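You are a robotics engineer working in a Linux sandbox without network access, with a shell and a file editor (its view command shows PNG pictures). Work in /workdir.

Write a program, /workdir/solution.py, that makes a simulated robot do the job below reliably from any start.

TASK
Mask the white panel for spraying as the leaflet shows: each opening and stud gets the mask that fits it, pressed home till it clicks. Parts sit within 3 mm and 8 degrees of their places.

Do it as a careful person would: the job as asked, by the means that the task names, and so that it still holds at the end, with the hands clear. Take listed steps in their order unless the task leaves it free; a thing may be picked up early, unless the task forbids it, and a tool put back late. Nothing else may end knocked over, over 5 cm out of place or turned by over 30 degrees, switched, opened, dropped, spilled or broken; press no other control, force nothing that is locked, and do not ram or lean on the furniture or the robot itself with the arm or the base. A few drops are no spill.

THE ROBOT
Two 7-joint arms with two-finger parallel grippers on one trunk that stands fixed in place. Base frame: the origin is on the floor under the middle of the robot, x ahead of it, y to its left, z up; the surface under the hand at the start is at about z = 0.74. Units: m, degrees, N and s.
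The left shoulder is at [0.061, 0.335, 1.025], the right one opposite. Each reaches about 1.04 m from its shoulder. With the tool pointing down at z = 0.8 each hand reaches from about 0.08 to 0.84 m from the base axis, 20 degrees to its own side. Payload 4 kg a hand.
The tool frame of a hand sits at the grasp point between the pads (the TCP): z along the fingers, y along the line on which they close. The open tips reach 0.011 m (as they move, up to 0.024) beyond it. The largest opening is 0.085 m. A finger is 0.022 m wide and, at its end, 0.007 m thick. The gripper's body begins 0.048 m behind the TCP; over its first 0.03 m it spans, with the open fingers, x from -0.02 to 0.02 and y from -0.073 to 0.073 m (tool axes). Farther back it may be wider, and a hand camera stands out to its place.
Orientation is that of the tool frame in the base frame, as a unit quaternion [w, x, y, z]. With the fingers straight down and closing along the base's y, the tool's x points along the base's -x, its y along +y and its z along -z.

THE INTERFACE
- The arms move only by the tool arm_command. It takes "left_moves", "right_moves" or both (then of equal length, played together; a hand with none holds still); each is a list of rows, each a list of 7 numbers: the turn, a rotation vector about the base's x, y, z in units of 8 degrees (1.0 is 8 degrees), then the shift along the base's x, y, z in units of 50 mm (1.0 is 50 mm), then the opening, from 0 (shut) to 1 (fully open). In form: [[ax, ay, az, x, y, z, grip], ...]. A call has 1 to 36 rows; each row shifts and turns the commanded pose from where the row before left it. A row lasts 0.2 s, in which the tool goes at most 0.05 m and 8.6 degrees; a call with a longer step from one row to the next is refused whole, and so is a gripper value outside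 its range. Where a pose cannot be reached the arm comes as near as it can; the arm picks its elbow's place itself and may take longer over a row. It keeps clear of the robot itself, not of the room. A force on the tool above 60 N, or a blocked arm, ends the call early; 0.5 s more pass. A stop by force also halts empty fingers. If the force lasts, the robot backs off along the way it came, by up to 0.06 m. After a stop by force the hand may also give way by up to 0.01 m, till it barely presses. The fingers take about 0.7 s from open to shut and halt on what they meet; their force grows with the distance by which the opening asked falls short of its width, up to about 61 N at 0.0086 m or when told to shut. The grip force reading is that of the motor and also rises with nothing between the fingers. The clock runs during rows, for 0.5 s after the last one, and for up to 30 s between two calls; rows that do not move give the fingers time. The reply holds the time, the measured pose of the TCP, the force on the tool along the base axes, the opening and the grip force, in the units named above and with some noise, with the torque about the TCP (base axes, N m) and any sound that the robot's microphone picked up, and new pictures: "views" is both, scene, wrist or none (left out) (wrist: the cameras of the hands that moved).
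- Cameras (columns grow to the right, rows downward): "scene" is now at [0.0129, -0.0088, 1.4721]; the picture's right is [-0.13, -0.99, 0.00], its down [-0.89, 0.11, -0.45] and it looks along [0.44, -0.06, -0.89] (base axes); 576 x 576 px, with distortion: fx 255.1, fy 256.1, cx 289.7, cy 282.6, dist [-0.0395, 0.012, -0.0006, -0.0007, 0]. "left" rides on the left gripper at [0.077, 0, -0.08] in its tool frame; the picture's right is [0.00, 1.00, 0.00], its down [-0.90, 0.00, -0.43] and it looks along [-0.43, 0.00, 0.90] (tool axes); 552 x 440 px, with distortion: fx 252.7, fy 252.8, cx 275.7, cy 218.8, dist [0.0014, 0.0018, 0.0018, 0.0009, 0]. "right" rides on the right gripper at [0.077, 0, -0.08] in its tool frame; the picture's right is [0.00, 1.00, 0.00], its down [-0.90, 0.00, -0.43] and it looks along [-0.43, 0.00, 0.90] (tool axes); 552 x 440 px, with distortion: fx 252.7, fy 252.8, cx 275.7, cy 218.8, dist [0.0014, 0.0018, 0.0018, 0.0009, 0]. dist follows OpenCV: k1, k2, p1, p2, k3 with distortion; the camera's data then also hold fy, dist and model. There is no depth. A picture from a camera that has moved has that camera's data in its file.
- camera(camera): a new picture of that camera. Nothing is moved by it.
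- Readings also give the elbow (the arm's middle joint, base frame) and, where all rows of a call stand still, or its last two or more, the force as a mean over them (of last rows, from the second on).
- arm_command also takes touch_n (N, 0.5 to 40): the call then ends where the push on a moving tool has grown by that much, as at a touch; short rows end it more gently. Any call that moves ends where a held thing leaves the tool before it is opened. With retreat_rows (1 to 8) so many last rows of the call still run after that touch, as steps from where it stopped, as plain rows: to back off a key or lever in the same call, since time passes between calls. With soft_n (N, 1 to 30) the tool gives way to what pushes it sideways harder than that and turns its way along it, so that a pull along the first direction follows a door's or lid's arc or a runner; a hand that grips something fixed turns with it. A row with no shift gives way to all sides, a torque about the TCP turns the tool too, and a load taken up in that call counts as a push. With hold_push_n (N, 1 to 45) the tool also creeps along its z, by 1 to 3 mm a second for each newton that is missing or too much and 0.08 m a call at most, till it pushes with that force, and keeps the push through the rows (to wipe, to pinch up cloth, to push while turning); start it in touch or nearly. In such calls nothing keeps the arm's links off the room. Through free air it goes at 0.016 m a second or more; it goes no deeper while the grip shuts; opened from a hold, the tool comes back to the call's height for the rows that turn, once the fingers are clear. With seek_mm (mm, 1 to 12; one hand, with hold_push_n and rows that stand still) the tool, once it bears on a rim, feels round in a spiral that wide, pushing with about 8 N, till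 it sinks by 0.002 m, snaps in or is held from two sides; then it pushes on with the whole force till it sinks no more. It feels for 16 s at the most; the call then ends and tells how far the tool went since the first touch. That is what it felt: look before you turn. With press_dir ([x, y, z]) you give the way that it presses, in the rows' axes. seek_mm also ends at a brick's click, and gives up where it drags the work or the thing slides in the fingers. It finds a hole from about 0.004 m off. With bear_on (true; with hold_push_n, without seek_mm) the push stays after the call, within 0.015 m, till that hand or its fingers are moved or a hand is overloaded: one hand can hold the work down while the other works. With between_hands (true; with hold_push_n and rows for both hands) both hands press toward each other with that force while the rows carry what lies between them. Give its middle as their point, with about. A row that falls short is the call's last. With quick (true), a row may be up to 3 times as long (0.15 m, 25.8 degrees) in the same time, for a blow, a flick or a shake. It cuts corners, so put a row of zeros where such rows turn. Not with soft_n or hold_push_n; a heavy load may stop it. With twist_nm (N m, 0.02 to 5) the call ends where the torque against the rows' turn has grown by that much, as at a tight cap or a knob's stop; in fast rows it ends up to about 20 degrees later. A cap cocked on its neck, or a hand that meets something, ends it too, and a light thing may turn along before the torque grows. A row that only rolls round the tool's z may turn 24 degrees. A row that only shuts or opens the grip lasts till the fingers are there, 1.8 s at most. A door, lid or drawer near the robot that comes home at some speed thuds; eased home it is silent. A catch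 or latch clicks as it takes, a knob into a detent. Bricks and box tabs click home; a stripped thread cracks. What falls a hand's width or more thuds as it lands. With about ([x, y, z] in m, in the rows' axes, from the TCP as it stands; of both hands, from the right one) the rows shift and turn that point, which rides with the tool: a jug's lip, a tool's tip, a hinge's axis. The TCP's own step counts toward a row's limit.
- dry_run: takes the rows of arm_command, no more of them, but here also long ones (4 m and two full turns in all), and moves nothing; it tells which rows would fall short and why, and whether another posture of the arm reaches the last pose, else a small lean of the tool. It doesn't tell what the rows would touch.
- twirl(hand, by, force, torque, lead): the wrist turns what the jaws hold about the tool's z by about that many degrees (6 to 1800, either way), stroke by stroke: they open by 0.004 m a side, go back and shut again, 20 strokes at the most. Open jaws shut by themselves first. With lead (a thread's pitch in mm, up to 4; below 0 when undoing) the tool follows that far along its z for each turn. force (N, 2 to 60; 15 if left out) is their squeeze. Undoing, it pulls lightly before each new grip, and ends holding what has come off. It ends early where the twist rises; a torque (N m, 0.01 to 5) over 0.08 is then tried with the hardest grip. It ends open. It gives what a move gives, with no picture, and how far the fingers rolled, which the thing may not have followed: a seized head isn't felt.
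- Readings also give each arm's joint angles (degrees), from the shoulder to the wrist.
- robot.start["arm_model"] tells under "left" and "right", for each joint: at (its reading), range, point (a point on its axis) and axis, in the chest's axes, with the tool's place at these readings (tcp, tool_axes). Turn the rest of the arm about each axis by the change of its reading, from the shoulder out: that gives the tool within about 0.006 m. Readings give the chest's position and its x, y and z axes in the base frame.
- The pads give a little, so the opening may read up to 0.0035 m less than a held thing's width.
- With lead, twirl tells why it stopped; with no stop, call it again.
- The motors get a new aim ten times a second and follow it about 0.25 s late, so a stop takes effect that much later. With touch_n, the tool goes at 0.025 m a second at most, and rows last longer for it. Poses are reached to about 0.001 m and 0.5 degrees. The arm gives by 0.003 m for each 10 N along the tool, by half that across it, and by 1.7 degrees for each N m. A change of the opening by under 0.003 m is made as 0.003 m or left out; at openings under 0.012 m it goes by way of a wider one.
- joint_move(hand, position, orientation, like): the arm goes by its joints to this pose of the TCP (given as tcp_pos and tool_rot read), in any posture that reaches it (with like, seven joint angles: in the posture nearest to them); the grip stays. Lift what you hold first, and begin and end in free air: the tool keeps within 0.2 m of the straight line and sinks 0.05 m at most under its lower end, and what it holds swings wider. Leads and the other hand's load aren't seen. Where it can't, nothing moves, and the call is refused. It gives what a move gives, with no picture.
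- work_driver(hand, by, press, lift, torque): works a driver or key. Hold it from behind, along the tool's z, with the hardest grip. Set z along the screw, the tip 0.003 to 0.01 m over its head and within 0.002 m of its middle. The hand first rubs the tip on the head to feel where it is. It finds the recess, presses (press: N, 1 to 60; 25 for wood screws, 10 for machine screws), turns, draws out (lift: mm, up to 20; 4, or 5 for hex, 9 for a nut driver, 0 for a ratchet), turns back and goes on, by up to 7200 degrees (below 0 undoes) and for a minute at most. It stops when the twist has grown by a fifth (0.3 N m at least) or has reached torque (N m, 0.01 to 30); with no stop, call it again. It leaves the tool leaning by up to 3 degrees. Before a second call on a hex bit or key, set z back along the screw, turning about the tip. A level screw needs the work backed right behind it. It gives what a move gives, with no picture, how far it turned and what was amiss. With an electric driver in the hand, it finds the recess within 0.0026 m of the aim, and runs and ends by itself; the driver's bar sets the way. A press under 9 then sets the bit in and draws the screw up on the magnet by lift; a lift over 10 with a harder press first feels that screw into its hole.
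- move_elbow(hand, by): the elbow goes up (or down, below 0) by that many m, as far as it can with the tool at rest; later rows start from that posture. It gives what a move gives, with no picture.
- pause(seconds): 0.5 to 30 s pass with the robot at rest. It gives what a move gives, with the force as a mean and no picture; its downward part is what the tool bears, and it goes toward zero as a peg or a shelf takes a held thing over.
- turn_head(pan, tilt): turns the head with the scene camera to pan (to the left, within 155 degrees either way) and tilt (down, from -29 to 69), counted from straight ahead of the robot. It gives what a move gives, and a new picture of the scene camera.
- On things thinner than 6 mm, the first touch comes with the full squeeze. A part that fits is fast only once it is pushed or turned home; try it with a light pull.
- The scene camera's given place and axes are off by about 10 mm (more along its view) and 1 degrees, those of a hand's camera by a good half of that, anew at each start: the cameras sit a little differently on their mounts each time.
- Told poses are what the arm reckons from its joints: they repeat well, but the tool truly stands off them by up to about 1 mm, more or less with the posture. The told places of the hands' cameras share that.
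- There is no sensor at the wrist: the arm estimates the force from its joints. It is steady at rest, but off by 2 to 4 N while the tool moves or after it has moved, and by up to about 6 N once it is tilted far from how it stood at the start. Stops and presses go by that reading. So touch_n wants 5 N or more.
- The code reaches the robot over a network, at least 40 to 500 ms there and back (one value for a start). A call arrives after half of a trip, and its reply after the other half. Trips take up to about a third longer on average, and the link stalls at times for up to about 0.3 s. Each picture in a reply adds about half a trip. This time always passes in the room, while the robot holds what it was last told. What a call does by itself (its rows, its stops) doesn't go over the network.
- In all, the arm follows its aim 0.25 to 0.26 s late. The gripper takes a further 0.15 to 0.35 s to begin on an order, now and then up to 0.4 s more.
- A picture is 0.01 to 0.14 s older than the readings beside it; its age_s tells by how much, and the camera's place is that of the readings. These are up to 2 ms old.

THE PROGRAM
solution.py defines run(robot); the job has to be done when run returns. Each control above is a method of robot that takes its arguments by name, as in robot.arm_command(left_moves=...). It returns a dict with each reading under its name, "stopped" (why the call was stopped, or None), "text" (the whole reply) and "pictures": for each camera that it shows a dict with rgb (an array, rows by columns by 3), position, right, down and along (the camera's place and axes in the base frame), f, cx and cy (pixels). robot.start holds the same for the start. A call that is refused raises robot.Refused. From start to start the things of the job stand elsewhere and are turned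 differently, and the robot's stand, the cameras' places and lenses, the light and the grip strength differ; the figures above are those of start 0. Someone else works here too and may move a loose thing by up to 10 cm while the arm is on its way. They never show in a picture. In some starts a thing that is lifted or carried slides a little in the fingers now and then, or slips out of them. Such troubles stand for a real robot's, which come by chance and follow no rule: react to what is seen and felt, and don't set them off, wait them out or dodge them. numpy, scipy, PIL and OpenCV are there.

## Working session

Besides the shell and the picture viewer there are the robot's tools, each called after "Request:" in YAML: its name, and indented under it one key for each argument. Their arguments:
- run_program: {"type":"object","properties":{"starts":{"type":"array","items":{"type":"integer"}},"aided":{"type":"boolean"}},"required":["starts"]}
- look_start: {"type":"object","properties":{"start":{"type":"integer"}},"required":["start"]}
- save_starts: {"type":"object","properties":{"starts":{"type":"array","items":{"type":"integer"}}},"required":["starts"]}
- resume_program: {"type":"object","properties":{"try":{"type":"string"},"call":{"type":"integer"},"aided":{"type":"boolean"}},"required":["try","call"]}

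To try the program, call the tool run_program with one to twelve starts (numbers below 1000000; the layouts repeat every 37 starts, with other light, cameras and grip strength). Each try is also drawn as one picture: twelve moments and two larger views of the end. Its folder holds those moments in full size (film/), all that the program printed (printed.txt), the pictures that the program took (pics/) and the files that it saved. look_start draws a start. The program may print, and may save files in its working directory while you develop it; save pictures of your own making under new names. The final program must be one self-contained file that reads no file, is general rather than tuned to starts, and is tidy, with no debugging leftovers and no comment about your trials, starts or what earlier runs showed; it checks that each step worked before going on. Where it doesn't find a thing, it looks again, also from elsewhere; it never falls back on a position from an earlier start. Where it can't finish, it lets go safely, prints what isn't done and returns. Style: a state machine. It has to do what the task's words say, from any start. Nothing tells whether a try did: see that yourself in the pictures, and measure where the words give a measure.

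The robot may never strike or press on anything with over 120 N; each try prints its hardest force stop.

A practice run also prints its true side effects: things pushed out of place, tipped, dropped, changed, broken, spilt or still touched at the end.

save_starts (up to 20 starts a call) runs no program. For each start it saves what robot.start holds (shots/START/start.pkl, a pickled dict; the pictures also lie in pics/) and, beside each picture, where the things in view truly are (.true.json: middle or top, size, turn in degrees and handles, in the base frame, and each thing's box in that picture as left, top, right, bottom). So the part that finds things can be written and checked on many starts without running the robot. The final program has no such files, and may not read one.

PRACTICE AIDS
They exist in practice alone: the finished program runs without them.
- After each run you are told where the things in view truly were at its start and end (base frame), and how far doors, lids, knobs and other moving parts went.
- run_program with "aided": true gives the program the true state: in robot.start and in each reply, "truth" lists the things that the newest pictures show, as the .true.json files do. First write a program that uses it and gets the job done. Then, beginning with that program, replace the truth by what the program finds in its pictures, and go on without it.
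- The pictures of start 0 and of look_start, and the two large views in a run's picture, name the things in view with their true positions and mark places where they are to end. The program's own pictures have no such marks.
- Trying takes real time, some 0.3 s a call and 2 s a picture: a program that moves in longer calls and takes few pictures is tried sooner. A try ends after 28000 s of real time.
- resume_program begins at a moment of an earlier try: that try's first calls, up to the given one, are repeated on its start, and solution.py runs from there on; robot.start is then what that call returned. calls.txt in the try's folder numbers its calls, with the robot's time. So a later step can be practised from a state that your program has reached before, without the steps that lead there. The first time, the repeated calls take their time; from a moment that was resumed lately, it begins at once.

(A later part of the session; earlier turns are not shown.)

```bash
cd /workdir; cat src/f_fit.py src/g_bench.py
```

```text
# ---------------------------------------------------------------- fitting a mask to its silhouettes

def matte(rgb, mask, coloured):
    """The share of each pixel that a mask covers, by unmixing the colours on both sides of its border."""
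    def nearby(region):
        weight = region.astype(np.float32)
        total = cv2.GaussianBlur(weight, (0, 0), 1.2)[..., None]
        return cv2.GaussianBlur(rgb * weight[..., None], (0, 0), 1.2) / (total + 1e-9), total[..., 0] > 0.01

    core, halo = grown(mask, -1), grown(mask, 2)
    (fore, has_fore), (back, has_back) = nearby(core), nearby(~halo)
    contrast = fore - back
    probe = contrast - 0.7 * coloured * contrast.mean(2, keepdims=True)
    share = ((rgb - back) * probe).sum(2) / ((contrast * probe).sum(2) + 1e-6)
    return np.where(halo & ~core & has_fore & has_back, np.clip(share, 0, 1), mask).astype(np.float32)


def crossings(share, known):
    """Where the share passes one half between known pixels, with the directions in which it falls."""
    fall = -np.stack(np.gradient(cv2.GaussianBlur(share, (0, 0), 1))[::-1], -1)
    points, normals = [np.zeros((0, 2))], [np.zeros((0, 2))]
    for dx, dy in ((1, 0), (0, 1)):
        here, there = np.s_[:share.shape[0] - dy, :share.shape[1] - dx], np.s_[dy:, dx:]
        a, b = share[here], share[there]
        rows, cols = np.nonzero(((a > 0.5) != (b > 0.5)) & known[here] & known[there])
        u = (0.5 - a[rows, cols]) / (b[rows, cols] - a[rows, cols])
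        points.append(np.column_stack([cols + u * dx, rows + u * dy]))
        normals.append(fall[rows, cols] + fall[rows + dy, cols + dx])
    normals = np.vstack(normals)
    return np.vstack(points), normals / (np.linalg.norm(normals, axis=1, keepdims=True) + 1e-9)


class Sighting:
    """What one view shows of a kind's colour around a place: its region, its contour, and what is hidden."""

    def __init__(self, view, kind, place, radius, bench, others=()):
        self.view, self.kind, self.ground = view, kind, bench.ground
        ball = view.project(place + radius * np.vstack([view.camera[:3, :2].T, -view.camera[:3, :2].T]))
        self.corner = np.clip(ball.min(0) - 3, 0, view.size).astype(int)
        x1, y1 = np.clip(ball.max(0) + 4, 0, view.size).astype(int)
        window = np.s_[self.corner[1]:y1, self.corner[0]:x1]
        colour = view.shows(kind.colour)[window]
        self.distance = norm(place - view.eye)
        self.scale = view.focal[0] / max((place - view.eye) @ view.camera[:3, 2], 0.02)
        self.usable = min(colour.shape) > 8 and angle(place - view.eye, view.camera[:3, 2]) < 60
        if not self.usable:
            return
        pixels = np.indices(colour.shape)[::-1].reshape(2, -1).T + self.corner
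        rays = view.rays(pixels)
        fixed = view.to_solids(rays, bench.fixtures, place, radius)
        ground = min(self.ground.at(place), place[2])
        hidden = (fixed < self.distance + 3 * MM) & (view.eye[2] + fixed * rays[:, 2] > ground + 3 * MM)
        hidden |= view.to_solids(rays, view.grippers, place, radius) < self.distance + (1 if kind is WINDOW else 0.012)
        if kind is WINDOW:
            hidden |= np.isfinite(view.to_solids(rays, bench.dark_holes(), place, radius))
        hidden = (hidden | ~view.inside(pixels, 1)).reshape(colour.shape)
        for other in KINDS[1:]:
            if other.colour != kind.colour:
                hidden |= grown(grown(view.shows(other.colour)[window], -1), 1)
        for mask in others:
            hidden |= self.render(mask.pose, mask.kind, colour.shape) > 0.5
        self.known = ~grown(hidden, 1)
        colour = binary_fill_holes(grown(grown(colour, -1), 2) & colour)
        self.share = matte((view.rgb[window] / view.hand.white).astype(np.float32), colour, kind is not WINDOW)
        points, self.normals = crossings(self.share, grown(self.known, -1))
        self.contour = view.flatten(points + self.corner) if len(points) else points

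    def in_sight(self, points):
        pixels = self.view.project(points) - self.corner
        return map_coordinates(self.known, [pixels[..., 1], pixels[..., 0]], order=0)

    def above_ground(self, T, piece):
        """A piece's corners, with those that are sunk in a hole brought up to its rim."""
        points = carry(T, piece)
        points[:, 2] = np.maximum(points[:, 2], self.ground.at(points, -3))
        return points

    def render(self, T, kind, shape, slip=0):
        image = np.zeros(np.multiply(shape, 3), np.uint8)
        for piece in kind.pieces:
            uv = (self.view.project(self.above_ground(T, piece)) + slip - self.corner) * 3 + 1
            cv2.fillConvexPoly(image, cv2.convexHull(np.round(uv * 4).astype(np.int32)), 255, shift=2)
        return cv2.resize(image, shape[::-1], interpolation=cv2.INTER_AREA) / 255

    def compare(self, T, slip):
        """Areas (m²) of the silhouette at T: in sight, lacking the colour, and with the colour just outside it."""
        model = self.render(T, self.kind, self.share.shape, slip)
        band = grown(model > 0.5, max(2, int(round(3 * MM * self.scale)))) & self.known
        miss = (model - self.share)[band]
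        return np.array([model[band].sum(), miss[miss > 0].sum(), -miss[miss < 0].sum()]) / self.scale ** 2

    def equations(self, T, slip):
        """The contour's distances (pixels) from the silhouette, and their slopes by shift, turn and slip."""
        camera, q = self.view.camera, self.contour - slip / self.view.focal
        best, i = np.full(len(q), np.inf), np.arange(len(q))
        normals, touch = np.zeros((len(q), 2)), np.zeros((len(q), 3))
        for piece in self.kind.pieces:
            points = carry(inverse(camera), self.above_ground(T, piece))
            flat = points[:, :2] / points[:, 2:]
            a = cv2.convexHull(flat.astype(np.float32), returnPoints=False)[:, 0]
            b = np.roll(a, -1)
            edge = flat[b] - flat[a]
            length = np.hypot(*edge.T) + 1e-12
            n = edge[:, ::-1] * (1, -1) / length[:, None]
            outside = q @ n.T - (flat[a] * n).sum(1)
            k = outside.argmax(1)
            nearer = outside[i, k] < best
            u = np.clip(((q - flat[a[k]]) * edge[k]).sum(1) / length[k] ** 2, 0, 1)[:, None]
            best[nearer], normals[nearer] = outside[i, k][nearer], n[k][nearer]
            touch[nearer] = ((1 - u) * points[a[k]] + u * points[b[k]])[nearer]
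        focal = self.view.focal[0]
        pull = np.column_stack([normals, -(normals * q).sum(1)]) * focal / touch[:, 2:] @ camera[:3, :3].T
        lever = carry(camera, touch) - carry(T, self.kind.middle)
        agree = (normals * self.normals).sum(1) > 0.2
        return best[agree] * focal, np.hstack([pull, np.cross(lever, pull), normals])[agree]


def spread(frame, shifts, degrees):
    """The weights of a guess that is good to so many m along, and degrees about, the axes of a frame."""
    weights = np.zeros((6, 6))
    weights[:3, :3] = frame @ np.diag(np.broadcast_to(shifts, 3) ** -2.0) @ frame.T
    weights[3:, 3:] = frame @ np.diag(np.radians(np.broadcast_to(degrees, 3)) ** -2.0) @ frame.T
    return weights


LOOSE = spread(np.eye(3), 15 * MM, 40)
LYING_FLAT = spread(np.eye(3), 15 * MM, (0.1, 0.1, 40))


def resting(kind, T, floor):
    """How far the mask floats over the floor, and how that changes by shift and turn."""
    points = carry(T, kind.outline)
    gaps = points[:, 2] - floor(points)
    share = np.exp((gaps.min() - gaps) / (0.4 * MM))
    lever = share @ points / share.sum() - carry(T, kind.middle)
    return gaps.min(), np.concatenate([Z, np.cross(lever, Z)])


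def align(kind, T, sightings, floor=None, weights=LOOSE, reaches=(4, 4, 3, 2, 1.5, 1, 0.7, 0.5, 0.5)):
    """Moves a guessed pose until the silhouettes lie on the contours; points beyond reach (mm) count little.

    Each picture may slip as far as its camera's place is in doubt. The score is 1 for an exact match.
    """
    guess, slips = Mask(kind, T), np.zeros((len(sightings), 2))
    for reach in reaches:
        middle = carry(T, kind.middle)
        H, g = np.zeros((6 + slips.size,) * 2), np.zeros(6 + slips.size)
        H[:6, :6] = weights
        g[:6] = -weights @ np.concatenate([middle - guess.middle, rotvec(T[:3, :3] @ guess.pose[:3, :3].T)])
        if floor:
            height, slope = resting(kind, T, floor)
            w = 1 / ((0.2 * MM) ** 2 + (0.1 * height) ** 2)
            H[:6, :6] += w * np.outer(slope, slope)
            g[:6] -= w * height * slope
        for i, sighting in enumerate(sightings):
            r, J = sighting.equations(T, slips[i])
            w = 0.3 / (1 + (r / max(0.7, reach * MM * sighting.scale)) ** 2) ** 2
            own, firmness = [6 + 2 * i, 7 + 2 * i], (sighting.view.doubt * sighting.scale) ** -2
            unknowns = list(range(6)) + own
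            H[np.ix_(unknowns, unknowns)] += J.T @ (J * w[:, None])
            g[unknowns] += J.T @ (w * r)
            H[own, own] += firmness
            g[own] -= firmness * slips[i]
        step = np.linalg.solve(H, g)
        R = spin(step[3:6]) @ T[:3, :3]
        T, slips = pose(R, middle + step[:3] - R @ kind.middle), slips + step[6:].reshape(-1, 2)
    seen, lacking, beside = sum((s.compare(T, slip) for s, slip in zip(sightings, slips)), np.zeros(3))
    strain = sum((norm(slip) / s.scale / (s.view.doubt + MM)) ** 2 for s, slip in zip(sightings, slips))
    if seen < 40 * MM ** 2:
        return Mask(kind, T, 0)
    afloat = min(0.1, abs(resting(kind, T, floor)[0]) / 0.05) if floor else 0
    return Mask(kind, T, 1 - (lacking + beside) / seen - 0.02 * strain / len(sightings) - afloat)


def attitudes(kind):
    """Orientations from which any of the mask's can be reached by aligning, each with a bonus if it is a usual one."""
    rolls, yaws = ((0,), (0,)) if kind.round else ((90, 0), range(0, 180, 20))
    upright = [(0.1 * (tilt == 0), turn(Z, yaw) @ turn(Y, tilt)) for tilt in (0, 180) for yaw in yaws]
    return upright + [(0.1 * (tilt == 95 and roll == rolls[0]), turn(Z, yaw) @ turn(Y, tilt) @ turn(Z, roll))
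                      for tilt in (45, 95, 135) for roll in rolls for yaw in range(0, 360, 20)]


def search(kind, place, floor, sightings):
    """The best fitting mask near a place, in whatever attitude."""
    cell, half, ground = 2 * MM, 2 * kind.radius, place[2] - 7 * MM
    ticks, corner = np.arange(0, 2 * half, cell), np.array([place[0] - half, place[1] - half, ground - half / 2])
    voxels = corner + np.stack(np.meshgrid(ticks, ticks, ticks, indexing='ij'), -1)
    votes = np.zeros(voxels.shape[:3] + (2,))
    for sighting in sightings:
        uv = (sighting.view.project(voxels) - sighting.corner).astype(np.float32).reshape(len(ticks), -1, 2)
        layers = np.dstack([sighting.share * sighting.known, sighting.known]).astype(np.float32)
        votes += cv2.remap(layers, uv, None, cv2.INTER_LINEAR).reshape(votes.shape)
    height = voxels[..., 2] - ground
    hull = ((votes[..., 0] + 0.25) / (votes[..., 1] + 0.5)) ** 2 * (height > -11 * MM)
    near = np.linalg.norm(voxels[..., :2] - place[:2], axis=-1) < 0.8 * kind.radius
    near &= (np.indices(hull.shape).sum(0) % 2 == 0) & (height > 3 * MM) & (height < 25 * MM)
    middles = voxels[near][np.argsort(-hull[near])[:300]]
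    body = 0.9 * (kind.outline[::(len(kind.outline) // 50) | 1] - kind.middle)
    seeds = []
    for bonus, R in attitudes(kind):
        index = np.round((middles[:, None] + body @ R.T - corner) / cell).astype(int).clip(0, len(ticks) - 1)
        filled = hull[index[..., 0], index[..., 1], index[..., 2]].mean(1)
        seeds.append((filled.max() + bonus, R, middles[filled.argmax()]))
    seeds.sort(key=lambda seed: -seed[0])

    def tried(R, middle, flat, **options):
        R = kind.laid_flat(R) if flat else R
        T = pose(R, middle - R @ kind.middle)
        T = shifted(T, -Z * np.clip(resting(kind, T, floor)[0], -8 * MM, 8 * MM))
        mask = align(kind, T, sightings, floor, LYING_FLAT if flat else LOOSE, **options)
        mask.flat = flat
        return mask

    def best_of(masks):
        return max(masks, key=lambda mask: mask.score + 0.02 * mask.flat)

    fits = []
    for _, R, middle in seeds[:30]:
        fits.append(tried(R, middle, False, reaches=(4, 4, 3, 2, 1.5)))
        if len(fits) >= 6 and not 0.55 < best_of(fits).score < 0.86:
            break
    best = best_of(fits)
    twists = [np.eye(3), turn(X, 180)] + ([] if kind.round else [turn(X, 90), turn(Y, 90), turn(X, -90), turn(Y, -90), turn(Z, 90)])
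    return best_of([tried(best.pose[:3, :3] @ twist, best.middle, flat) for twist in twists for flat in (False, True)])


def hollowness(cap, sightings):
    """How strongly the views show a cap's dark bore at its foot rather than at its top."""
    a = np.linspace(0, 2 * np.pi, 24, endpoint=False)
    circle = np.column_stack([np.cos(a), np.sin(a), 0 * a])
    evidence = 0
    for sighting, (level, outward) in itertools.product(sightings, ((CAP.foot, -1), (CAP.top, 1))):
        view = sighting.view
        facing = outward * cap.axis @ unit(view.eye - carry(cap.pose, Z * level))
        if facing > 0.3:
            T = align(CAP, cap.pose, [sighting], None, spread(np.eye(3), 5 * MM, 0.1), (2, 1, 0.5)).pose
            rings = carry(T, Z * level + np.array([1.2, 4.6])[:, None, None] * MM * circle)
            if sighting.in_sight(rings).mean() > 0.8:
                middle, rim = view.sample(view.rgb[..., 0].astype(np.float32), rings)
                darker = np.log((np.median(rim) + 5) / (middle.mean() + 5))
                evidence -= outward * np.clip(darker - 0.12, -0.12, 0.24) / 0.12 * (facing * sighting.scale * MM) ** 2
    return evidence


# ---------------------------------------------------------------- the bench and what lies on it

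# In mm from the middle of the panel's foot: plate, panel, clamps, racks, rack pegs, the neighbour's nozzle stand.
FIXTURES = np.array([(-75, -130, 0, 75, 130, 12), (-65, -110, 12, 65, 110, 42),
                     (-14, 111, 12, 14, 128, 30), (-14, -128, 12, 14, -111, 30),
                     (-125, 170, 0, 75, 280, 14), (-125, -280, 0, 75, -170, 14),
                     (-62, -227, 14, -58, -223, 24), (-97, -191, 14, -93, -187, 24),
                     (-97, -263, 14, -93, -259, 24), (5, -510, 0, 45, -412, 40)]).reshape(-1, 2, 3) * MM
POCKETS = ((45, 225, 15, 29), (-5, 197, 6, 13), (-5, 253, 6, 13), (45, -225, 12, 12), (-5, -199, 7, 7),
           (-5, -251, 7, 7), (-52, 199, 4, 4), (-52, 251, 4, 4), (-97, 199, 4, 4), (-97, 251, 4, 4))
LEAFLET_HALF, LEAFLET_DEPTH, LEAFLET_HEIGHT, LEAFLET_SLOPE = 0.21, 0.195, 0.265, 1.75
NEIGHBOURS_LEAFLETS = ((0.11, -0.62), (0.11, 0.76))
TABLE_FRONT, WALL = -0.21, 0.31
MAP_CORNER, MAP_SHAPE = np.array([0.1, -0.9]), (1100, 1800)
LEAST_SCORE = 0.68


class Relief:
    """A map of heights with cells of 1 mm, and its versions with the obstacles widened."""

    def __init__(self, heights=None):
        self.heights = np.full(MAP_SHAPE, TABLE_Z, np.float32) if heights is None else heights.copy()
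        self.widened = {}

    def add(self, points, cut=False):
        """Raises the map (or cuts it down) to the points' greatest height, all over their convex footprint."""
        cells = (points[:, :2] - MAP_CORNER) / MM
        low = np.clip(cells.min(0).astype(int), 0, MAP_SHAPE)
        patch = self.heights[low[0]:max(0, int(cells[:, 0].max()) + 2), low[1]:max(0, int(cells[:, 1].max()) + 2)]
        if patch.size:
            hull = cv2.convexHull(np.round(cells - low)[:, ::-1].astype(np.int32))
            drawn = cv2.fillConvexPoly(patch.copy(), hull, float(points[:, 2].max()))
            patch[:] = drawn if cut else np.maximum(patch, drawn)

    def add_box(self, frame, box, cut=False):
        self.add(carry(frame, list(itertools.product(*np.transpose(box)))), cut)

    def add_leaflet(self, frame):
        for x in np.arange(0, LEAFLET_DEPTH, 2 * MM):
            top = min(LEAFLET_HEIGHT, LEAFLET_SLOPE * (x + 2 * MM))
            self.add_box(frame, [(x, -LEAFLET_HALF, 0), (x + 2 * MM, LEAFLET_HALF, top)])

    def at(self, points, widen=0):
        """The greatest height within so many mm of each point; the least, if they are negative."""
        if widen not in self.widened:
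            shape = cv2.MORPH_ELLIPSE if widen < 6 else cv2.MORPH_RECT
            disc = cv2.getStructuringElement(shape, (2 * abs(widen) + 1,) * 2)
            self.widened[widen] = (cv2.dilate if widen > 0 else cv2.erode)(self.heights, disc)
        cells = np.round((np.asarray(points)[..., :2] - MAP_CORNER) / MM).astype(int)
        return self.widened[widen][cells[..., 0].clip(0, MAP_SHAPE[0] - 1), cells[..., 1].clip(0, MAP_SHAPE[1] - 1)]

    def room(self, points, widen):
        """How far the lowest of the points stays above the map."""
        return float((points[..., 2] - self.at(points, widen)).min())


class Bench:
    """The work place as far as it is known: the panel, its surroundings, and the masks."""

    def __init__(self):
        self.loose, self.seated, self.studs, self.clutter = [], {}, [], []
        self.panel = self.foot = self.fixtures = self.leaflets = self.ground = self.support = None
        self.fixed = Relief(Relief().heights + 0.12)
        self.relief_key = self.last_relief = None

    def set_up(self, panel, leaflet=None):
        """Draws the fixed things; while the leaflet's place is unknown, it may be anywhere behind the panel."""
        self.panel, self.foot = panel, shifted(panel, Z * (TABLE_Z - PANEL_TOP))
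        self.fixtures = [(self.foot, FIXTURES)]
        self.studs = [Mask(STUD, panel @ place) for place in STUD.places]
        self.ground = Relief()
        for box in FIXTURES[[0, 1, 4, 5]]:
            self.ground.add_box(self.foot, box)
        self.support = Relief(self.ground.heights)
        for x, y, hx, hy in POCKETS:
            self.support.add_box(self.foot, np.array([(x - hx, y - hy, 3), (x + hx, y + hy, 3)]) * MM, cut=True)
        self.fixed = Relief()
        for box in list(FIXTURES) + [[(WALL, -1.5, 0), (1, 1.5, 0.6)]]:
            self.fixed.add_box(self.foot, box)
        guesses = [(0.085, -0.09), (0.085, 0.09)] if leaflet is None else []
        self.leaflets = [self.foot @ flat_pose(x, y, 0, 0) for x, y in list(NEIGHBOURS_LEAFLETS) + guesses]
        self.leaflets += [] if leaflet is None else [leaflet]
        for frame in self.leaflets:
            self.fixed.add_leaflet(frame)
        if leaflet is not None:
            sheet = np.array([[(0, -LEAFLET_HALF, -3 * MM), (0.306, LEAFLET_HALF, 0)]])
            self.fixtures.append((leaflet @ pose(spin(-Y * np.arctan(LEAFLET_SLOPE))), sheet))
        self.relief_key = None

    def point(self, x, y, z=0):
        return carry(self.foot, (x, y, z))

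    def place(self, kind, index):
        return self.panel @ kind.places[index]

    def free_places(self, kind):
        return [index for index in range(len(kind.places)) if (kind, index) not in self.seated]

    def dark_holes(self):
        holes = [(x, y, r, r) for x, y, r in ROUND_HOLES] + list(SQUARE_HOLES[len(self.seated) > 0:])
        return [(self.panel, np.array([[(x - a, y - b, -1), (x + a, y + b, 0)] for x, y, a, b in holes]) * MM)]

    def register(self, view, held=()):
        """Corrects a view's camera by the panel and the racks; returns how many of their marks agree."""
        solids = [(mask.pose, mask.kind.boxes + [[-1.5 * MM], [1.5 * MM]]) for mask in self.things() + list(held)]
        return register(view, self.panel, BENCH_MARKS, 2 * ARM_SLACK, (4, 2, 1.5), solids)[0]

    def floor(self, points):
        """What each point may rest on; one that seems to lie deep in a wall is taken to be beside it."""
        near = self.support.at(points, -2)
        return np.where(points[:, 2] > near - 3 * MM, near, self.support.at(points, -6))

    def things(self):
        return self.studs + list(self.seated.values()) + self.loose

    def relief(self, without=()):
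        masks = [mask for mask in self.things() if mask not in without]
        key = [mask.pose.tobytes() for mask in masks] + [len(self.clutter)]
        if key != self.relief_key:
            self.relief_key, self.last_relief = key, Relief(self.fixed.heights)
            for mask in masks:
                for piece in mask.kind.pieces:
                    self.last_relief.add(carry(mask.pose, piece))
            for points in self.clutter:
                self.last_relief.add(points)
        return self.last_relief

    def headroom(self, points):
        """The room that a moving hand has beyond its safety margin."""
        return self.relief().room(points, 15) - 15 * MM

    def votes(self, views, colour, points):
        """For each point, how many views show the colour there and how many have it in sight."""
        hits, sights = np.zeros((2, len(points)))
        for view in views:
            pixels, lines = view.project(points), points - view.eye
            distances = np.linalg.norm(lines, axis=1)
            open_to_view = view.inside(pixels, 1) & (lines @ view.camera[:3, 2] > 0.5 * distances)
            cover = view.to_solids(lines / distances[:, None], self.fixtures + view.grippers, points[0], 2)
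            open_to_view &= cover > distances
            sights += open_to_view
            hits += open_to_view & (map_coordinates(view.shows(colour), pixels.T[::-1], order=0) > 0)
        return hits, sights

    def find_leaflet(self, views):
        """The leaflet's front edge: behind it no view shows the bare table."""
        xs, ys = np.arange(0.04, 0.26, 2 * MM), np.arange(-0.38, 0.35, 2 * MM)
        grid = carry(self.foot, level_grid(xs, ys, 0))
        free = np.max([view.sample(view.shows('table').astype(np.float32), grid) for view in views], axis=0)
        best = (-np.inf, None)
        for yaw in np.radians(np.arange(-10, 10.1, 0.5)):
            local = level_grid(np.arange(-0.036, 0.11, 2 * MM), np.arange(-0.24, 0.241, 2 * MM), 0) @ spin(Z * yaw)
            beyond = np.maximum(-local[..., 0], abs(local[..., 1]) - LEAFLET_HALF)
            template = np.clip(beyond / MM, -1, 1) * (abs(beyond) < 12 * MM) * (local[..., 0] < 0.08)
            scores = cv2.matchTemplate(2 * free - 1, template.astype(np.float32), cv2.TM_CCORR)
            _, score, _, (col, row) = cv2.minMaxLoc(scores)
            if score / abs(template).sum() > best[0]:
                best = (score / abs(template).sum(), self.foot @ flat_pose(xs[row] + 0.036, ys[col] + 0.24, 0, yaw))
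        return best[1] if best[0] > 0.4 else None

    def sightings(self, views, kind, place, radius, mask=None):
        """The best sightings of a place, with all known masks but this one left out of them."""
        others = [other for other in self.things() if other is not mask and other.kind.colour == kind.colour
                  and norm(other.middle - place) < 0.15]
        found = []
        for view in sorted(views, key=lambda view: norm(view.eye - place)):
            if len(found) < 5 and view.inside(view.project(place), 3):
                sighting = Sighting(view, kind, place, radius, self, others)
                found += [sighting] if sighting.usable and len(sighting.contour) >= 15 else []
        return found

    def patches(self, views, kind):
        """Groups of points, just above the ground, where most views that see them show the kind's colour."""
        cell = 2 * MM
        grid = carry(self.foot, level_grid(np.arange(TABLE_FRONT, WALL - 0.02, cell), np.arange(-0.56, 0.53, cell), 0))
        grid[..., 2] = self.ground.at(grid) + 7 * MM
        maybe = np.max([view.sample(view.shows(kind.colour).astype(np.uint8), grid) for view in views], axis=0) > 0
        maybe &= self.fixed.at(grid) < grid[..., 2] + 6 * MM
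        if maybe.any():
            hits, sights = self.votes(views, kind.colour, grid[maybe])
            maybe[maybe] = (hits >= 0.6 * sights) & (hits >= 2)
        count, labels = cv2.connectedComponents(grown(grown(maybe, -1), 1).astype(np.uint8))
        return [grid[labels == label] for label in range(1, count)]

    def find_masks(self, views):
        """Finds the loose masks anew; other things of their colours become clutter."""
        self.loose, self.clutter = [], []
        for kind in KINDS:
            for points in self.patches(views, kind):
                self.explain(views, kind, points)
            found = sorted((mask for mask in self.loose if mask.kind is kind), key=lambda mask: -mask.score)
            for mask in found[len(self.free_places(kind)):]:
                self.loose.remove(mask)
                self.clutter.append(carry(mask.pose, kind.outline))

    def explain(self, views, kind, points):
        """Fits masks to a patch of colour until little of it is left."""
        for _ in range(4):
            points = self.unexplained(points, kind)
            if len(points) < (175 if kind is WINDOW else 15):
                return
            middle = points[np.linalg.norm(points - points.mean(0), axis=1).argmin()]
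            sightings = self.sightings(views, kind, middle, 2 * kind.radius)
            plausible = len(sightings) > 1 and len(points) < 250 * (kind.radius / 0.018) ** 2
            mask = search(kind, middle, self.floor, sightings) if plausible else None
            if mask is None or mask.score < LEAST_SCORE:
                if middle[2] < PANEL_TOP:
                    self.clutter.append(points + Z * min(0.03, 0.002 * np.sqrt(len(points))))
                return
            if kind is CAP:
                mask.hollow = hollowness(mask, sightings)
                if mask.hollow < 0:
                    mask.turn_over()
            self.loose.append(mask)

    def unexplained(self, points, kind):
        for mask in self.things():
            if mask.kind.colour == kind.colour and len(points):
                outline = carry(mask.pose, mask.kind.outline)[:, :2] / MM
                hull = cv2.convexHull(outline.astype(np.float32))
                points = points[[cv2.pointPolygonTest(hull, (x, y), True) < -3 for x, y in points[:, :2] / MM]]
        return points
```

```bash
cd /workdir; cat src/h_rig.py src/i_plan.py
```

```text
# ---------------------------------------------------------------- commanding the arms

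RELEASE = 8 * MM
HARDEST_PUSH = 50


class Setback(Exception):
    """A step didn't work; the job goes on by recovering from it."""


class Rig:
    """Both arms behind the robot's interface: plays tracks of poses and finds safe routes."""

    def __init__(self, robot, bench):
        self.robot, self.bench = robot, bench
        self.hands = (Hand('left', robot.start), Hand('right', robot.start))
        self.heard, self.stopped = '', None

    def other(self, hand):
        return self.hands[hand is self.hands[0]]

    def look(self, hand):
        return View(self.robot.camera(camera=hand.name)['pictures'][hand.name], hand, self.hands)

    def play(self, tracks, **options):
        """Moves hands along their tracks and lets them come to rest."""
        rows = {hand: self.rows(hand, track) for hand, track in tracks.items()}
        length = max(map(len, rows.values())) + 2
        self.heard, self.stopped = '', None
        for first in range(0, length, 36):
            moves = {hand.name + '_moves': [(own[i] if i < len(own) else [0.0] * 6) + [hand.grip / FULL_OPENING]
                                            for i in range(first, min(first + 36, length))]
                     for hand, own in rows.items()}
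            reply = self.robot.arm_command(**moves, **options)
            for hand in self.hands:
                hand.read(reply)
            self.heard += ' '.join(text for text in reply['text'].splitlines() if text.startswith('heard'))
            self.stopped = reply['stopped']
            if self.stopped:
                return

    @staticmethod
    def rows(hand, track):
        steps = [hand.pose]
        for T in track:
            steps += line(steps[-1], T, 0.049)
        return [(np.degrees(rotvec(B[:3, :3] @ A[:3, :3].T)) / 8).tolist() + ((B - A)[:3, 3] / 0.05).tolist()
                for A, B in zip(steps, steps[1:])]

    def set_grip(self, hand, opening):
        hand.grip = float(min(opening, FULL_OPENING))
        self.play({hand: []})

    def glide(self, hand, goal, stride=0.02, **options):
        """Goes straight to the goal; False if the move was stopped."""
        self.play({hand: line(hand.pose, goal, stride)}, **options)
        return not self.stopped

    def settle(self, hand, goal):
        """Goes straight to the goal and takes out what the arm falls short by."""
        for _ in range(3):
            if not self.glide(hand, goal):
                raise Setback(self.stopped)
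            distance, degrees = gap(hand.pose, goal)
            if distance < 0.35 * MM and degrees < 0.5:
                break

    def feel_in(self, hand, goal):
        """Slides the open fingers round something; backs out again if they meet anything on the way."""
        self.settle(hand, backed(goal, 35 * MM))
        if not self.glide(hand, goal, 5 * MM, touch_n=7):
            if gap(hand.pose, goal)[0] > 2.5 * MM:
                self.glide(hand, backed(hand.pose, 40 * MM))
                raise Setback('the fingers met something on their way in')
            self.glide(hand, backed(hand.pose, 4 * MM))

    def let_go(self, hand, way_out):
        self.set_grip(hand, hand.opening + RELEASE + MM)
        hand.load = None
        self.glide(hand, shifted(hand.pose, way_out))

    def press_down(self, hand, home, rim):
        """Presses in short steps towards a tool pose until a click, then eases off.

        While the tool is more than rim above that pose, it presses only lightly.
        Returns whether it clicked, and how far above the pose the tool came to a halt.
        """
        idle, first, sent, clicked = hand.force, hand.pose[:3, 3], np.zeros(3), False
        for _ in range(40):
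            push, short = hand.force - idle, hand.pose[2, 3] - home[2, 3]
            if clicked or short < -6 * MM or push[2] > (11 if short > rim else HARDEST_PUSH):
                break
            step = push * 0.15 * MM if push[2] > 6 else (home - hand.pose)[:3, 3]
            step[2] = -2.5 * MM
            sent += step
            moved = self.glide(hand, pose(home[:3, :3], hand.pose[:3, 3] + step))
            clicked = 'snap' in self.heard or 'click' in self.heard
            if not moved:
                return clicked, short
        self.glide(hand, shifted(hand.pose, 0.9 * (hand.pose[:3, 3] - first - sent)))
        return clicked, short

    @staticmethod
    def apart(hand, A, other, B):
        """The room between two hands with their tools at A and B."""
        if other.load is not None:
            hand, A, other, B = other, B, hand, A
        return box_distance(carry(inverse(B) @ A, hand.skin()), hand_boxes(max(other.grip, other.opening)))

    def route(self, hand, goal):
        """A track to the goal within the joints' ranges; near the bench it only goes straight up and down."""
        skin = hand.skin()
        start, end = (shifted(T, Z * max(0, -self.bench.headroom(carry(T, skin)))) for T in (hand.pose, goal))
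        height = max(start[2, 3], end[2, 3])
        detours = [[]]
        for lift in (0, 0.025, 0.05, 0.09, 0.15, 0.22):
            detours.append([shifted(T, Z * (height + lift - T[2, 3])) for T in (start, end)])
        detours += [[a, shifted(a, -0.12 * X), shifted(b, -0.12 * X), b] for a, b in detours[2:]]
        for detour in detours:
            stops = [start] + detour + [end]
            for winding in (0, 1, -1):
                track = []
                for i, (A, B) in enumerate(zip(stops, stops[1:])):
                    if not np.allclose(A, B) or i == len(detour) // 2:
                        track += [hand.pulled_in(T) for T in blend(A, B, winding * (i == len(detour) // 2))]
                if self.winds_well(hand, track):
                    halves = [(A + B) / 2 for A, B in zip([start] + track, track)]
                    if all(self.bench.headroom(carry(T, skin)) > -3 * MM for T in track + halves):
                        rise = line(hand.pose, start, 0.025) if start[2, 3] > hand.pose[2, 3] else []
                        return rise + track + (line(end, goal, 0.025) if end[2, 3] > goal[2, 3] else [])
                    break
        return None

    @staticmethod
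    def winds_well(hand, track):
        """Whether the wrist's rolls add up along the track to those of its last pose."""
        rolls = np.array([hand.joints] + [hand.posture(T) for T in track])[:, [4, 6]].sum(1)
        steps = (np.diff(rolls) + 180) % 360 - 180
        return abs(rolls[0] + steps.sum() - rolls[-1]) < 90

    def clear_together(self, tracks):
        """Whether the hands keep apart when these tracks are played at once."""
        a, b = self.hands
        tracks = [[hand.pose] + tracks.get(hand, []) for hand in self.hands]
        least = min(0.035, *(0.8 * self.apart(a, tracks[0][i], b, tracks[1][i]) for i in (0, -1)))
        for i in range(max(map(len, tracks))):
            A, B = (track[min(i, len(track) - 1)] for track in tracks)
            if self.apart(a, A, b, B) <= least:
                return False
        return True

    def timed(self, goals):
        """Tracks to the goals, played at once or one after the other, on which the hands keep apart."""
        tracks = {hand: self.route(hand, goal) for hand, goal in goals.items()}
        if any(track is None for track in tracks.values()):
            raise Setback('no clear way for the arm')
        timings = [tracks]
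        for share, (first, second) in itertools.product((0.5, 1), itertools.permutations(tracks, 2)):
            timings.append({**tracks, second: [second.pose] * int(share * len(tracks[first])) + tracks[second]})
        return next(filter(self.clear_together, timings), None)

    def travel(self, goals):
        """Takes hands to their goals."""
        tracks = self.timed(goals)
        for hand in sorted(goals, key=lambda hand: hand.load is not None):
            aside = None if tracks else self.timed({hand: hand.park})
            if aside:
                self.play(aside)
                tracks = self.timed(goals)
        if tracks is None:
            raise Setback("the hands are in each other's way")
        self.play(tracks)
        if self.stopped:
            raise Setback(self.stopped)
        for hand, goal in goals.items():
            distance, degrees = gap(hand.pose, goal)
            if distance > 0.012 or degrees > 6:
                raise Setback('the %s arm fell short' % hand.name)


# ---------------------------------------------------------------- planning: grips, seatings, meetings, viewpoints

STANDOFF = 65 * MM
HOVER = 42 * MM
STEEPEST_SEATING = 36
MEETING_COST, SETTING_DOWN_COST = 1.0, 8.0
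# The gap between a pad and the mask, the gap between a finger and other things (both in mm), and their cost.
MARGINS = ((4, 3, 0), (2.5, 2, 0.8), (1.5, 1, 2.5))

Pick = namedtuple('Pick', 'cost hand mask grip tool opening')
Seating = namedtuple('Seating', 'cost index place')
Meeting = namedtuple('Meeting', 'cost place grip tool')


class Grip:
    """A way to hold a mask: the tool's pose in the mask's frame, the width held, and the width to be passed."""

    def __init__(self, tool, width, passage, cost):
        self.tool, self.width, self.passage, self.cost = tool, width, passage, cost


def extremes(local, margin):
    """The outermost points between the pads, grown by a margin; points are given from the middle of the tips."""
    between = (abs(local[..., 0]) < PAD_HALF_WIDTH + margin) & (local[..., 2] < margin)
    return np.where(between, local[..., 1], 1).min(-1), np.where(between, local[..., 1], -1).max(-1)


def axial_grip(kind, R, level, offset, depth, cost):
    """The grip in which a level of the mask's axis lies offset from the pads' middle and depth behind their tips."""
    local = (kind.outline - Z * level * MM) @ R + np.array([offset, 0, -depth]) * MM
    width, passage = (2 * extremes(local, margin)[1] for margin in (0, 3 * MM))
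    return Grip(pose(R, Z * level * MM - R @ (offset * MM, 0, tip_depth(width) - depth * MM)), width, passage, cost)


@lru_cache(None)
def handle_grips(kind):
    """Grips from above the handle, with which a mask can be pressed home."""
    grips = []
    for twist, pitch, lowest in itertools.product(kind.twists, range(-30, 31, 10), (6.5, 9, 11.5, 14)):
        depth = (18 - lowest - 11 * abs(np.sin(np.radians(pitch)))) / np.cos(np.radians(pitch))
        cost = (pitch / 22) ** 2 + ((lowest - 6.5) / 7) ** 2 + twist / 200
        if depth > 0:
            grips.append(axial_grip(kind, turn(Z, twist) @ turn(Y, pitch) @ FINGERS_DOWN, 18, 0, depth, cost))
    return grips


@lru_cache(None)
def foot_grips(kind):
    """Grips across the flange, or a cap's open end, that leave the handle to the other hand."""
    grips = []
    for twist, pitch, (depth, cost) in itertools.product(kind.twists, range(-180, 180, 10),
                                                         ((7.5, 0), (4.5, 0.2), (2.8, 1.2))):
        R = turn(Z, twist) @ turn(Y, pitch) @ FINGERS_DOWN
        if abs(pitch) >= 60:
            offset = 6.5 * np.sign(pitch) * (abs(pitch) < 170)
            grips.append(axial_grip(kind, R, 3.5 if kind is CAP else 1.5, offset, depth, cost))
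    return grips


def pinches(mask):
    """Grips from above, at any angle to the mask, that meet it at two opposite spots well inside the pads."""
    kind, grips = mask.kind, []
    tips = level_grid(np.arange(-10, 11, 2.5) * MM, [0], 0) + Z * np.arange(-10, 6, 1.5)[:, None] * MM
    tips = tips.reshape(-1, 3)
    for yaw, pitch, roll in itertools.product(range(0, 180, 10), range(-36, 37, 12), (0, -10, 10)):
        R = mask.pose[:3, :3].T @ turn(Z, yaw) @ FINGERS_DOWN @ turn(Y, pitch) @ turn(X, roll)
        local = (kind.outline - kind.middle) @ R - tips[:, None]
        (low, high), (outer_low, outer_high), passed = (extremes(local, margin * MM) for margin in (-1.5, 1.5, 3))
        for i in np.nonzero((low - outer_low < MM) & (outer_high - high < MM) & (high - low > 8 * MM))[0]:
            inside = local[i, (abs(local[i, :, 0]) < PAD_HALF_WIDTH) & (local[i, :, 2] < 0)]
            a, b = (inside[abs(inside[:, 1] - side[i]) < 0.6 * MM][:, ::2] for side in (low, high))
            width, centre = high[i] - low[i], (high[i] + low[i]) / 2
            skew = np.linalg.norm(a[:, None] - b, axis=-1).min() / width
            if skew < 0.36:
                bite = min(-a[:, 1].min(), -b[:, 1].min())
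                cost = 5 * skew + max(0, 2 - bite / (2 * MM)) + abs(tips[i, 0]) / (12 * MM) + width / 0.04
                passage = 2 * max(passed[1][i] - centre, centre - passed[0][i])
                tool = pose(R, kind.middle + R @ (tips[i] + (0, centre, -tip_depth(width))))
                grips += [Grip(tool @ pose(turn(Z, half)), width, passage, cost) for half in (0, 180)]
    return grips


def sighting_pose(target, direction, distance, side, aim=6):
    """The tool pose whose camera sees the target from a direction, with the camera on one side of the hand."""
    R = axes(-unit(direction), side) @ turn(Y, aim)
    return pose(R, target + distance * unit(direction) - R @ CAMERA_SEAT)


def first_good(options, good):
    """The cheapest of the options that passes a costly test; each begins with its cost."""
    finite = sorted((option for option in options if np.isfinite(option[0])), key=lambda option: option[0])
    return next(filter(good, finite), None)


def clears(relief, T, opening, margin, backs=(0,)):
    """Whether a hand keeps margin mm from the relief, at T and drawn back from there by so many mm."""
    fingers, body = hand_skin(opening)
    return all(relief.room(carry(backed(T, back * MM), fingers), margin) > 1.2 * MM
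               and relief.room(carry(backed(T, back * MM), body), margin + 4) > 3 * MM for back in backs)


class Planner:
    """Chooses poses for one kind of mask, with the bench as it stands."""

    def __init__(self, rig, kind):
        self.rig, self.bench, self.kind = rig, rig.bench, kind
        self.seatings, self.sequels = {}, {}

    def seating(self, hand, held):
        """The best free place for a mask that sits at this pose in the hand."""
        tool = inverse(held)
        fingers = carry(tool, hand_skin(0.012)[0])
        if angle(tool[:3, 2], -Z) > STEEPEST_SEATING or not 3.5 * MM < fingers[:, 2].min() < 18 * MM:
            return None
        width = np.ptp(carry(held, self.kind.pieces[-1])[:, 1])
        options = []
        for index, roll in itertools.product(self.bench.free_places(self.kind), self.kind.rolls):
            place = self.bench.place(self.kind, index) @ roll
            T = place @ tool
            awkward = angle(T[:3, 0] * (1, 1, 0), turn(Z, 35 * hand.side) @ -X) / 120
            options.append(Seating(hand.strain(T) + hand.strain(shifted(T, 0.055 * Z)) + awkward, index, place))
        return first_good(options, lambda seating: clears(self.bench.relief(), seating.place @ tool,
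                                                               width + RELEASE, 2))

    def seating_with(self, hand, grip):
        if (hand, grip) not in self.seatings:
            self.seatings[hand, grip] = self.seating(hand, inverse(grip.tool))
        return self.seatings[hand, grip]

    @staticmethod
    def fit_together(relative, width, grip, least=2.2 * MM):
        """Whether a taker at this pose in the giver's frame can come, and the giver can go, without their touching."""
        wide = grip.passage + RELEASE
        for giver_back, giver_opening, taker_back, taker_opening in (
                (0, width, 0, grip.width), (0, width, 0, wide), (0, width + RELEASE, 0, grip.width),
                (0, width, 0.02, wide), (0.015, width + RELEASE, 0, grip.width)):
            T, boxes = shifted(backed(relative, taker_back), Z * giver_back), hand_boxes(giver_opening)
            fingers, body = hand_skin(taker_opening)
            if box_distance(carry(T, fingers), boxes) < least or box_distance(carry(T, body), boxes) < 3 * least:
                return False
        return True

    def meeting(self, giver, held, width):
        """Where the other hand best takes a mask over by its handle."""
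        kind, taker = self.kind, self.rig.other(giver)
        if angle(held[:3, 2], -Z) < 55 or abs(held[1, 2]) > 0.3:
            return None
        options = [(grip.cost + self.seating_with(taker, grip).cost, grip, roll @ grip.tool)
                   for grip in handle_grips(kind) if self.seating_with(taker, grip)
                   for roll in kind.rolls[::6 if kind.round else 1]]
        best = None
        for cost, grip, tool in sorted(options, key=lambda option: option[0]):
            if best and best.cost < cost + 0.3:
                break
            if self.fit_together(held @ tool, width, grip):
                found = self.meeting_place(giver, inverse(held), tool)
                if found and (best is None or cost + found[0] < best.cost):
                    best = Meeting(cost + found[0], found[1], grip, tool)
        return best

    def meeting_place(self, giver, giving, taking):
        """A pose for the mask, low over the bench, at which both hands can hold it."""
        taker = self.rig.other(giver)
        between = unit(giving[:3, 2] - taking[:3, 2])
        down = giving[:3, 2] + taking[:3, 2] - 0.05 * giving[:3, 0]
        own = axes(between, down)
        options = []
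        for yaw, lean, height in itertools.product((0, -25, 25), (0, -25, 25), (0.1, 0.14, 0.19)):
            R = turn(Z, yaw) @ turn(Y, lean) @ axes(-giver.side * Y, -Z) @ own.T
            place = pose(R, self.bench.point(-0.1, 0, height))
            strain = giver.strain(place @ giving) + taker.strain(place @ taking)
            options.append((strain + (abs(yaw) + abs(lean)) / 100 + (height - 0.1) * 8, place))
        skin = np.vstack(hand_skin(0.04))[::3]

        def clear(option):
            return all(self.bench.headroom(carry(option[1] @ T, skin)) > 0
                       and np.isfinite(hand.strain(backed(option[1] @ T, STANDOFF)))
                       for hand, T in ((giver, giving), (taker, taking)))

        return first_good(options, clear)

    def sequel(self, hand, grip):
        """The cost of getting a mask to its place once it is held like this."""
        if (hand, grip) not in self.sequels:
            if grip in handle_grips(self.kind):
                way, extra = self.seating_with(hand, grip), 0
            else:
                way, extra = self.meeting(hand, inverse(grip.tool), grip.width), MEETING_COST
            self.sequels[hand, grip] = way.cost + extra if way else SETTING_DOWN_COST
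        return self.sequels[hand, grip]

    def opening_for(self, mask, grip, tool):
        """The widest opening with which the fingers fit in around a mask, after its cost."""
        relief = self.bench.relief([mask])
        if clears(relief, tool, grip.width, 0):
            for beside, margin, cost in MARGINS:
                opening = grip.passage + 2 * beside * MM
                if opening <= FULL_OPENING and clears(relief, tool, opening, margin, (0, 12, 30, 65)):
                    return cost, opening
        return np.inf, None

    def pick(self, masks, failures, only_to_move=False):
        """The cheapest way to take up one of the masks, for its place or only to move it elsewhere."""
        best = Pick(SETTING_DOWN_COST + 12 * only_to_move, *[None] * 5)
        for mask in masks:
            for cost, hand, grip, tool in self.reachable(mask, failures, only_to_move):
                if cost >= best.cost:
                    break
                if cost + self.sequels.get((hand, grip), 0) < best.cost:
                    tightness, opening = self.opening_for(mask, grip, tool)
                    cost += tightness
                    if cost < best.cost:
                        cost += hand.strain(tool) + hand.strain(backed(tool, STANDOFF))
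                    if cost < best.cost and not only_to_move:
                        cost += self.sequel(hand, grip)
                    if cost < best.cost:
                        best = Pick(cost, hand, mask, grip, tool, opening)
        return best if best.hand else None

    def reachable(self, mask, failures, only_to_move):
        """Grips on a mask that are worth a closer look, the cheapest first; those like failed ones cost more."""
        kind = mask.kind
        if only_to_move:
            grips, frames = pinches(mask), mask.pose[None]
        else:
            grips = handle_grips(kind) + foot_grips(kind)
            frames = kind.squared(mask.pose, np.cross(Z, mask.axis)) @ np.array(kind.rolls)
        tools = frames[:, None] @ np.array([grip.tool for grip in grips]).reshape(-1, 4, 4)
        leans = np.degrees(np.arccos(np.clip(-tools[..., 2, 2], -1, 1)))
        costs = np.array([grip.cost for grip in grips]) + (leans / 30) ** 2 + 3 * abs(tools[..., 2, 1])
        corners = np.array([finger_corners(grip.passage + 3 * MM) for grip in grips]).reshape(-1, 16, 3)
        corners = corners @ tools[..., :3, :3].swapaxes(-1, -2) + tools[..., None, :3, 3]
        free = (leans < 47) & (corners[..., 2] > self.bench.relief([mask]).at(corners)).all(-1)
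        options = []
        for hand in self.rig.hands:
            stretch = np.linalg.norm(tools[..., :3, 3] - WRIST_TO_TCP * tools[..., :3, 2] - hand.shoulder, axis=-1)
            total = costs + max(0, -hand.side * mask.middle[1] - 0.05) / 0.08
            for failed in failures:
                if failed.hand is hand and norm(failed.mask.middle - mask.middle) < 0.02:
                    total = total + 2 * (np.einsum('...ij,ij', tools[..., :3, :3], failed.tool[:3, :3]) > 2.85)
            within = free & (stretch < LONGEST_REACH) & (hand.side * mask.middle[1] > -0.22)
            options += [(total[i, j], hand, grips[j], tools[i, j]) for i, j in np.argwhere(within)]
        return sorted(options, key=lambda option: option[0])

    def watching_pose(self, seater, tool, target, attempt):
        """Where the other hand's camera sees, from the side, a mask that hovers at the target."""
        hand = self.rig.other(seater)
        options = []
        for azimuth, elevation, distance, roll in itertools.product(range(-15, 121, 15), (22, 30, 38, 48),
                                                                    (0.17, 0.21, 0.26), (0, -45, 45, -90, 90)):
            direction = turn(Z, -azimuth * hand.side) @ turn(Y, elevation) @ -X
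            T = sighting_pose(target, direction, distance, turn(direction, roll) @ Z)
            askew = abs(min(angle(direction * (1, 1, 0), sign * tool[:3, 1]) for sign in (1, -1)) - 25)
            cost = abs(elevation - 26 - 10 * (attempt % 3)) / 15 + (distance - 0.17) / 0.06 + abs(roll) / 150 + askew / 40
            options.append((cost + hand.strain(T), T, direction))
        skin, boxes = hand.skin(), hand_boxes(seater.opening)

        def good(option):
            _, T, direction = option
            return (self.bench.headroom(carry(T, skin)) > 0
                    and all(self.rig.apart(hand, T, seater, shifted(tool, -Z * drop)) > 0.035 for drop in (0, 0.05))
                    and np.isinf(first_hit(carry(inverse(tool), target), (direction @ tool[:3, :3])[None], boxes)[0]))

        best = first_good(options, good)


def survey_pose(bench, hand, target, eye, yaw):
    """The easiest pose from which a hand's camera looks at the target about as from the eye."""
    back, skin = unit((hand.shoulder - target) * (1, 1, 0)), hand.skin()
    options = []
    for pull, twist, aim in itertools.product((0, 0.04, 0.08, 0.12, 0.17, 0.23), (0, 15, -15, 30, -30), (6, 17, -6)):
        side = turn(Z, (yaw + twist) * hand.side) @ -X
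        T = sighting_pose(target, eye + pull * back - target, norm(eye - target), side, aim)
        options.append((hand.strain(T) + pull / 0.05 + abs(twist) / 30 + abs(aim - 6) / 19, T))
    best = first_good(options, lambda option: bench.headroom(carry(option[1], skin)) > 0)
    return best[1] if best else hand.park


def resting_place(bench, hand):
    """The tool pose for laying the held mask on a bare spot of the table that both hands reach."""
    relief, held = bench.relief(), hand.load.pose
    spots = carry(bench.foot, level_grid(np.arange(-0.16, -0.1, 0.01), np.arange(-0.2, 0.21, 0.01), 0))
    spots = spots.reshape(-1, 3)
    crowding = sum(relief.at(spots, widen) > TABLE_Z + MM for widen in (22, 30, 40))
    costs = 2 * crowding + np.linalg.norm(spots - bench.point(-0.125, 0), axis=1) * 4 + abs(spots[:, 1]) * 4
    fingers, outline = hand_skin(hand.opening)[0], carry(held, hand.load.kind.outline)
    options = []
    for pitch, yaw in itertools.product(range(-45, 46, 5), range(0, 360, 30)):
        R = turn(Z, yaw) @ FINGERS_DOWN @ turn(Y, pitch)
        axis = R @ held[:3, 2]
        lowest = (outline @ R[2]).min()
        fall = max(0, lowest - (fingers @ R[2]).min() + 1.5 * MM)
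        cost = 4 * abs(axis[2]) + abs(pitch) / 60 + fall / (3 * MM) + 0.5 * abs(axis[1])
        for i in np.argsort(costs)[:12:3]:
            T = pose(R, spots[i] - (R @ hand.load.middle) * (1, 1, 0) + Z * (fall - lowest))
            options.append((cost + costs[i] + hand.strain(T), T))
    best = first_good(options, lambda option: clears(relief, shifted(option[1], MM * Z),
                                                          hand.opening + RELEASE, 3))


def pressing_pose(rig, mask, index):
    """A hand, and the pose in which its shut finger tips bear on the top of a mask that is home."""
    top, relief = carry(rig.bench.place(mask.kind, index), Z * mask.kind.top), rig.bench.relief([mask])
    options = []
    for hand, yaw, pitch in itertools.product(rig.hands, range(0, 360, 15), range(-30, 31, 10)):
        R = turn(Z, yaw) @ FINGERS_DOWN @ turn(Y, pitch)
        T = pose(R, top - R @ (np.sign(pitch) * PAD_HALF_WIDTH, 0, tip_depth(0)))
        options.append((hand.strain(T) + hand.strain(shifted(T, 30 * MM * Z)) + (pitch / 15) ** 2, hand, T))
    best = first_good(options, lambda option: clears(relief, shifted(option[2], 2 * MM * Z), 0, 2))
    if best is None:
        raise Setback('the %s is out of reach' % mask.kind.name)
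    return best[1:]
```

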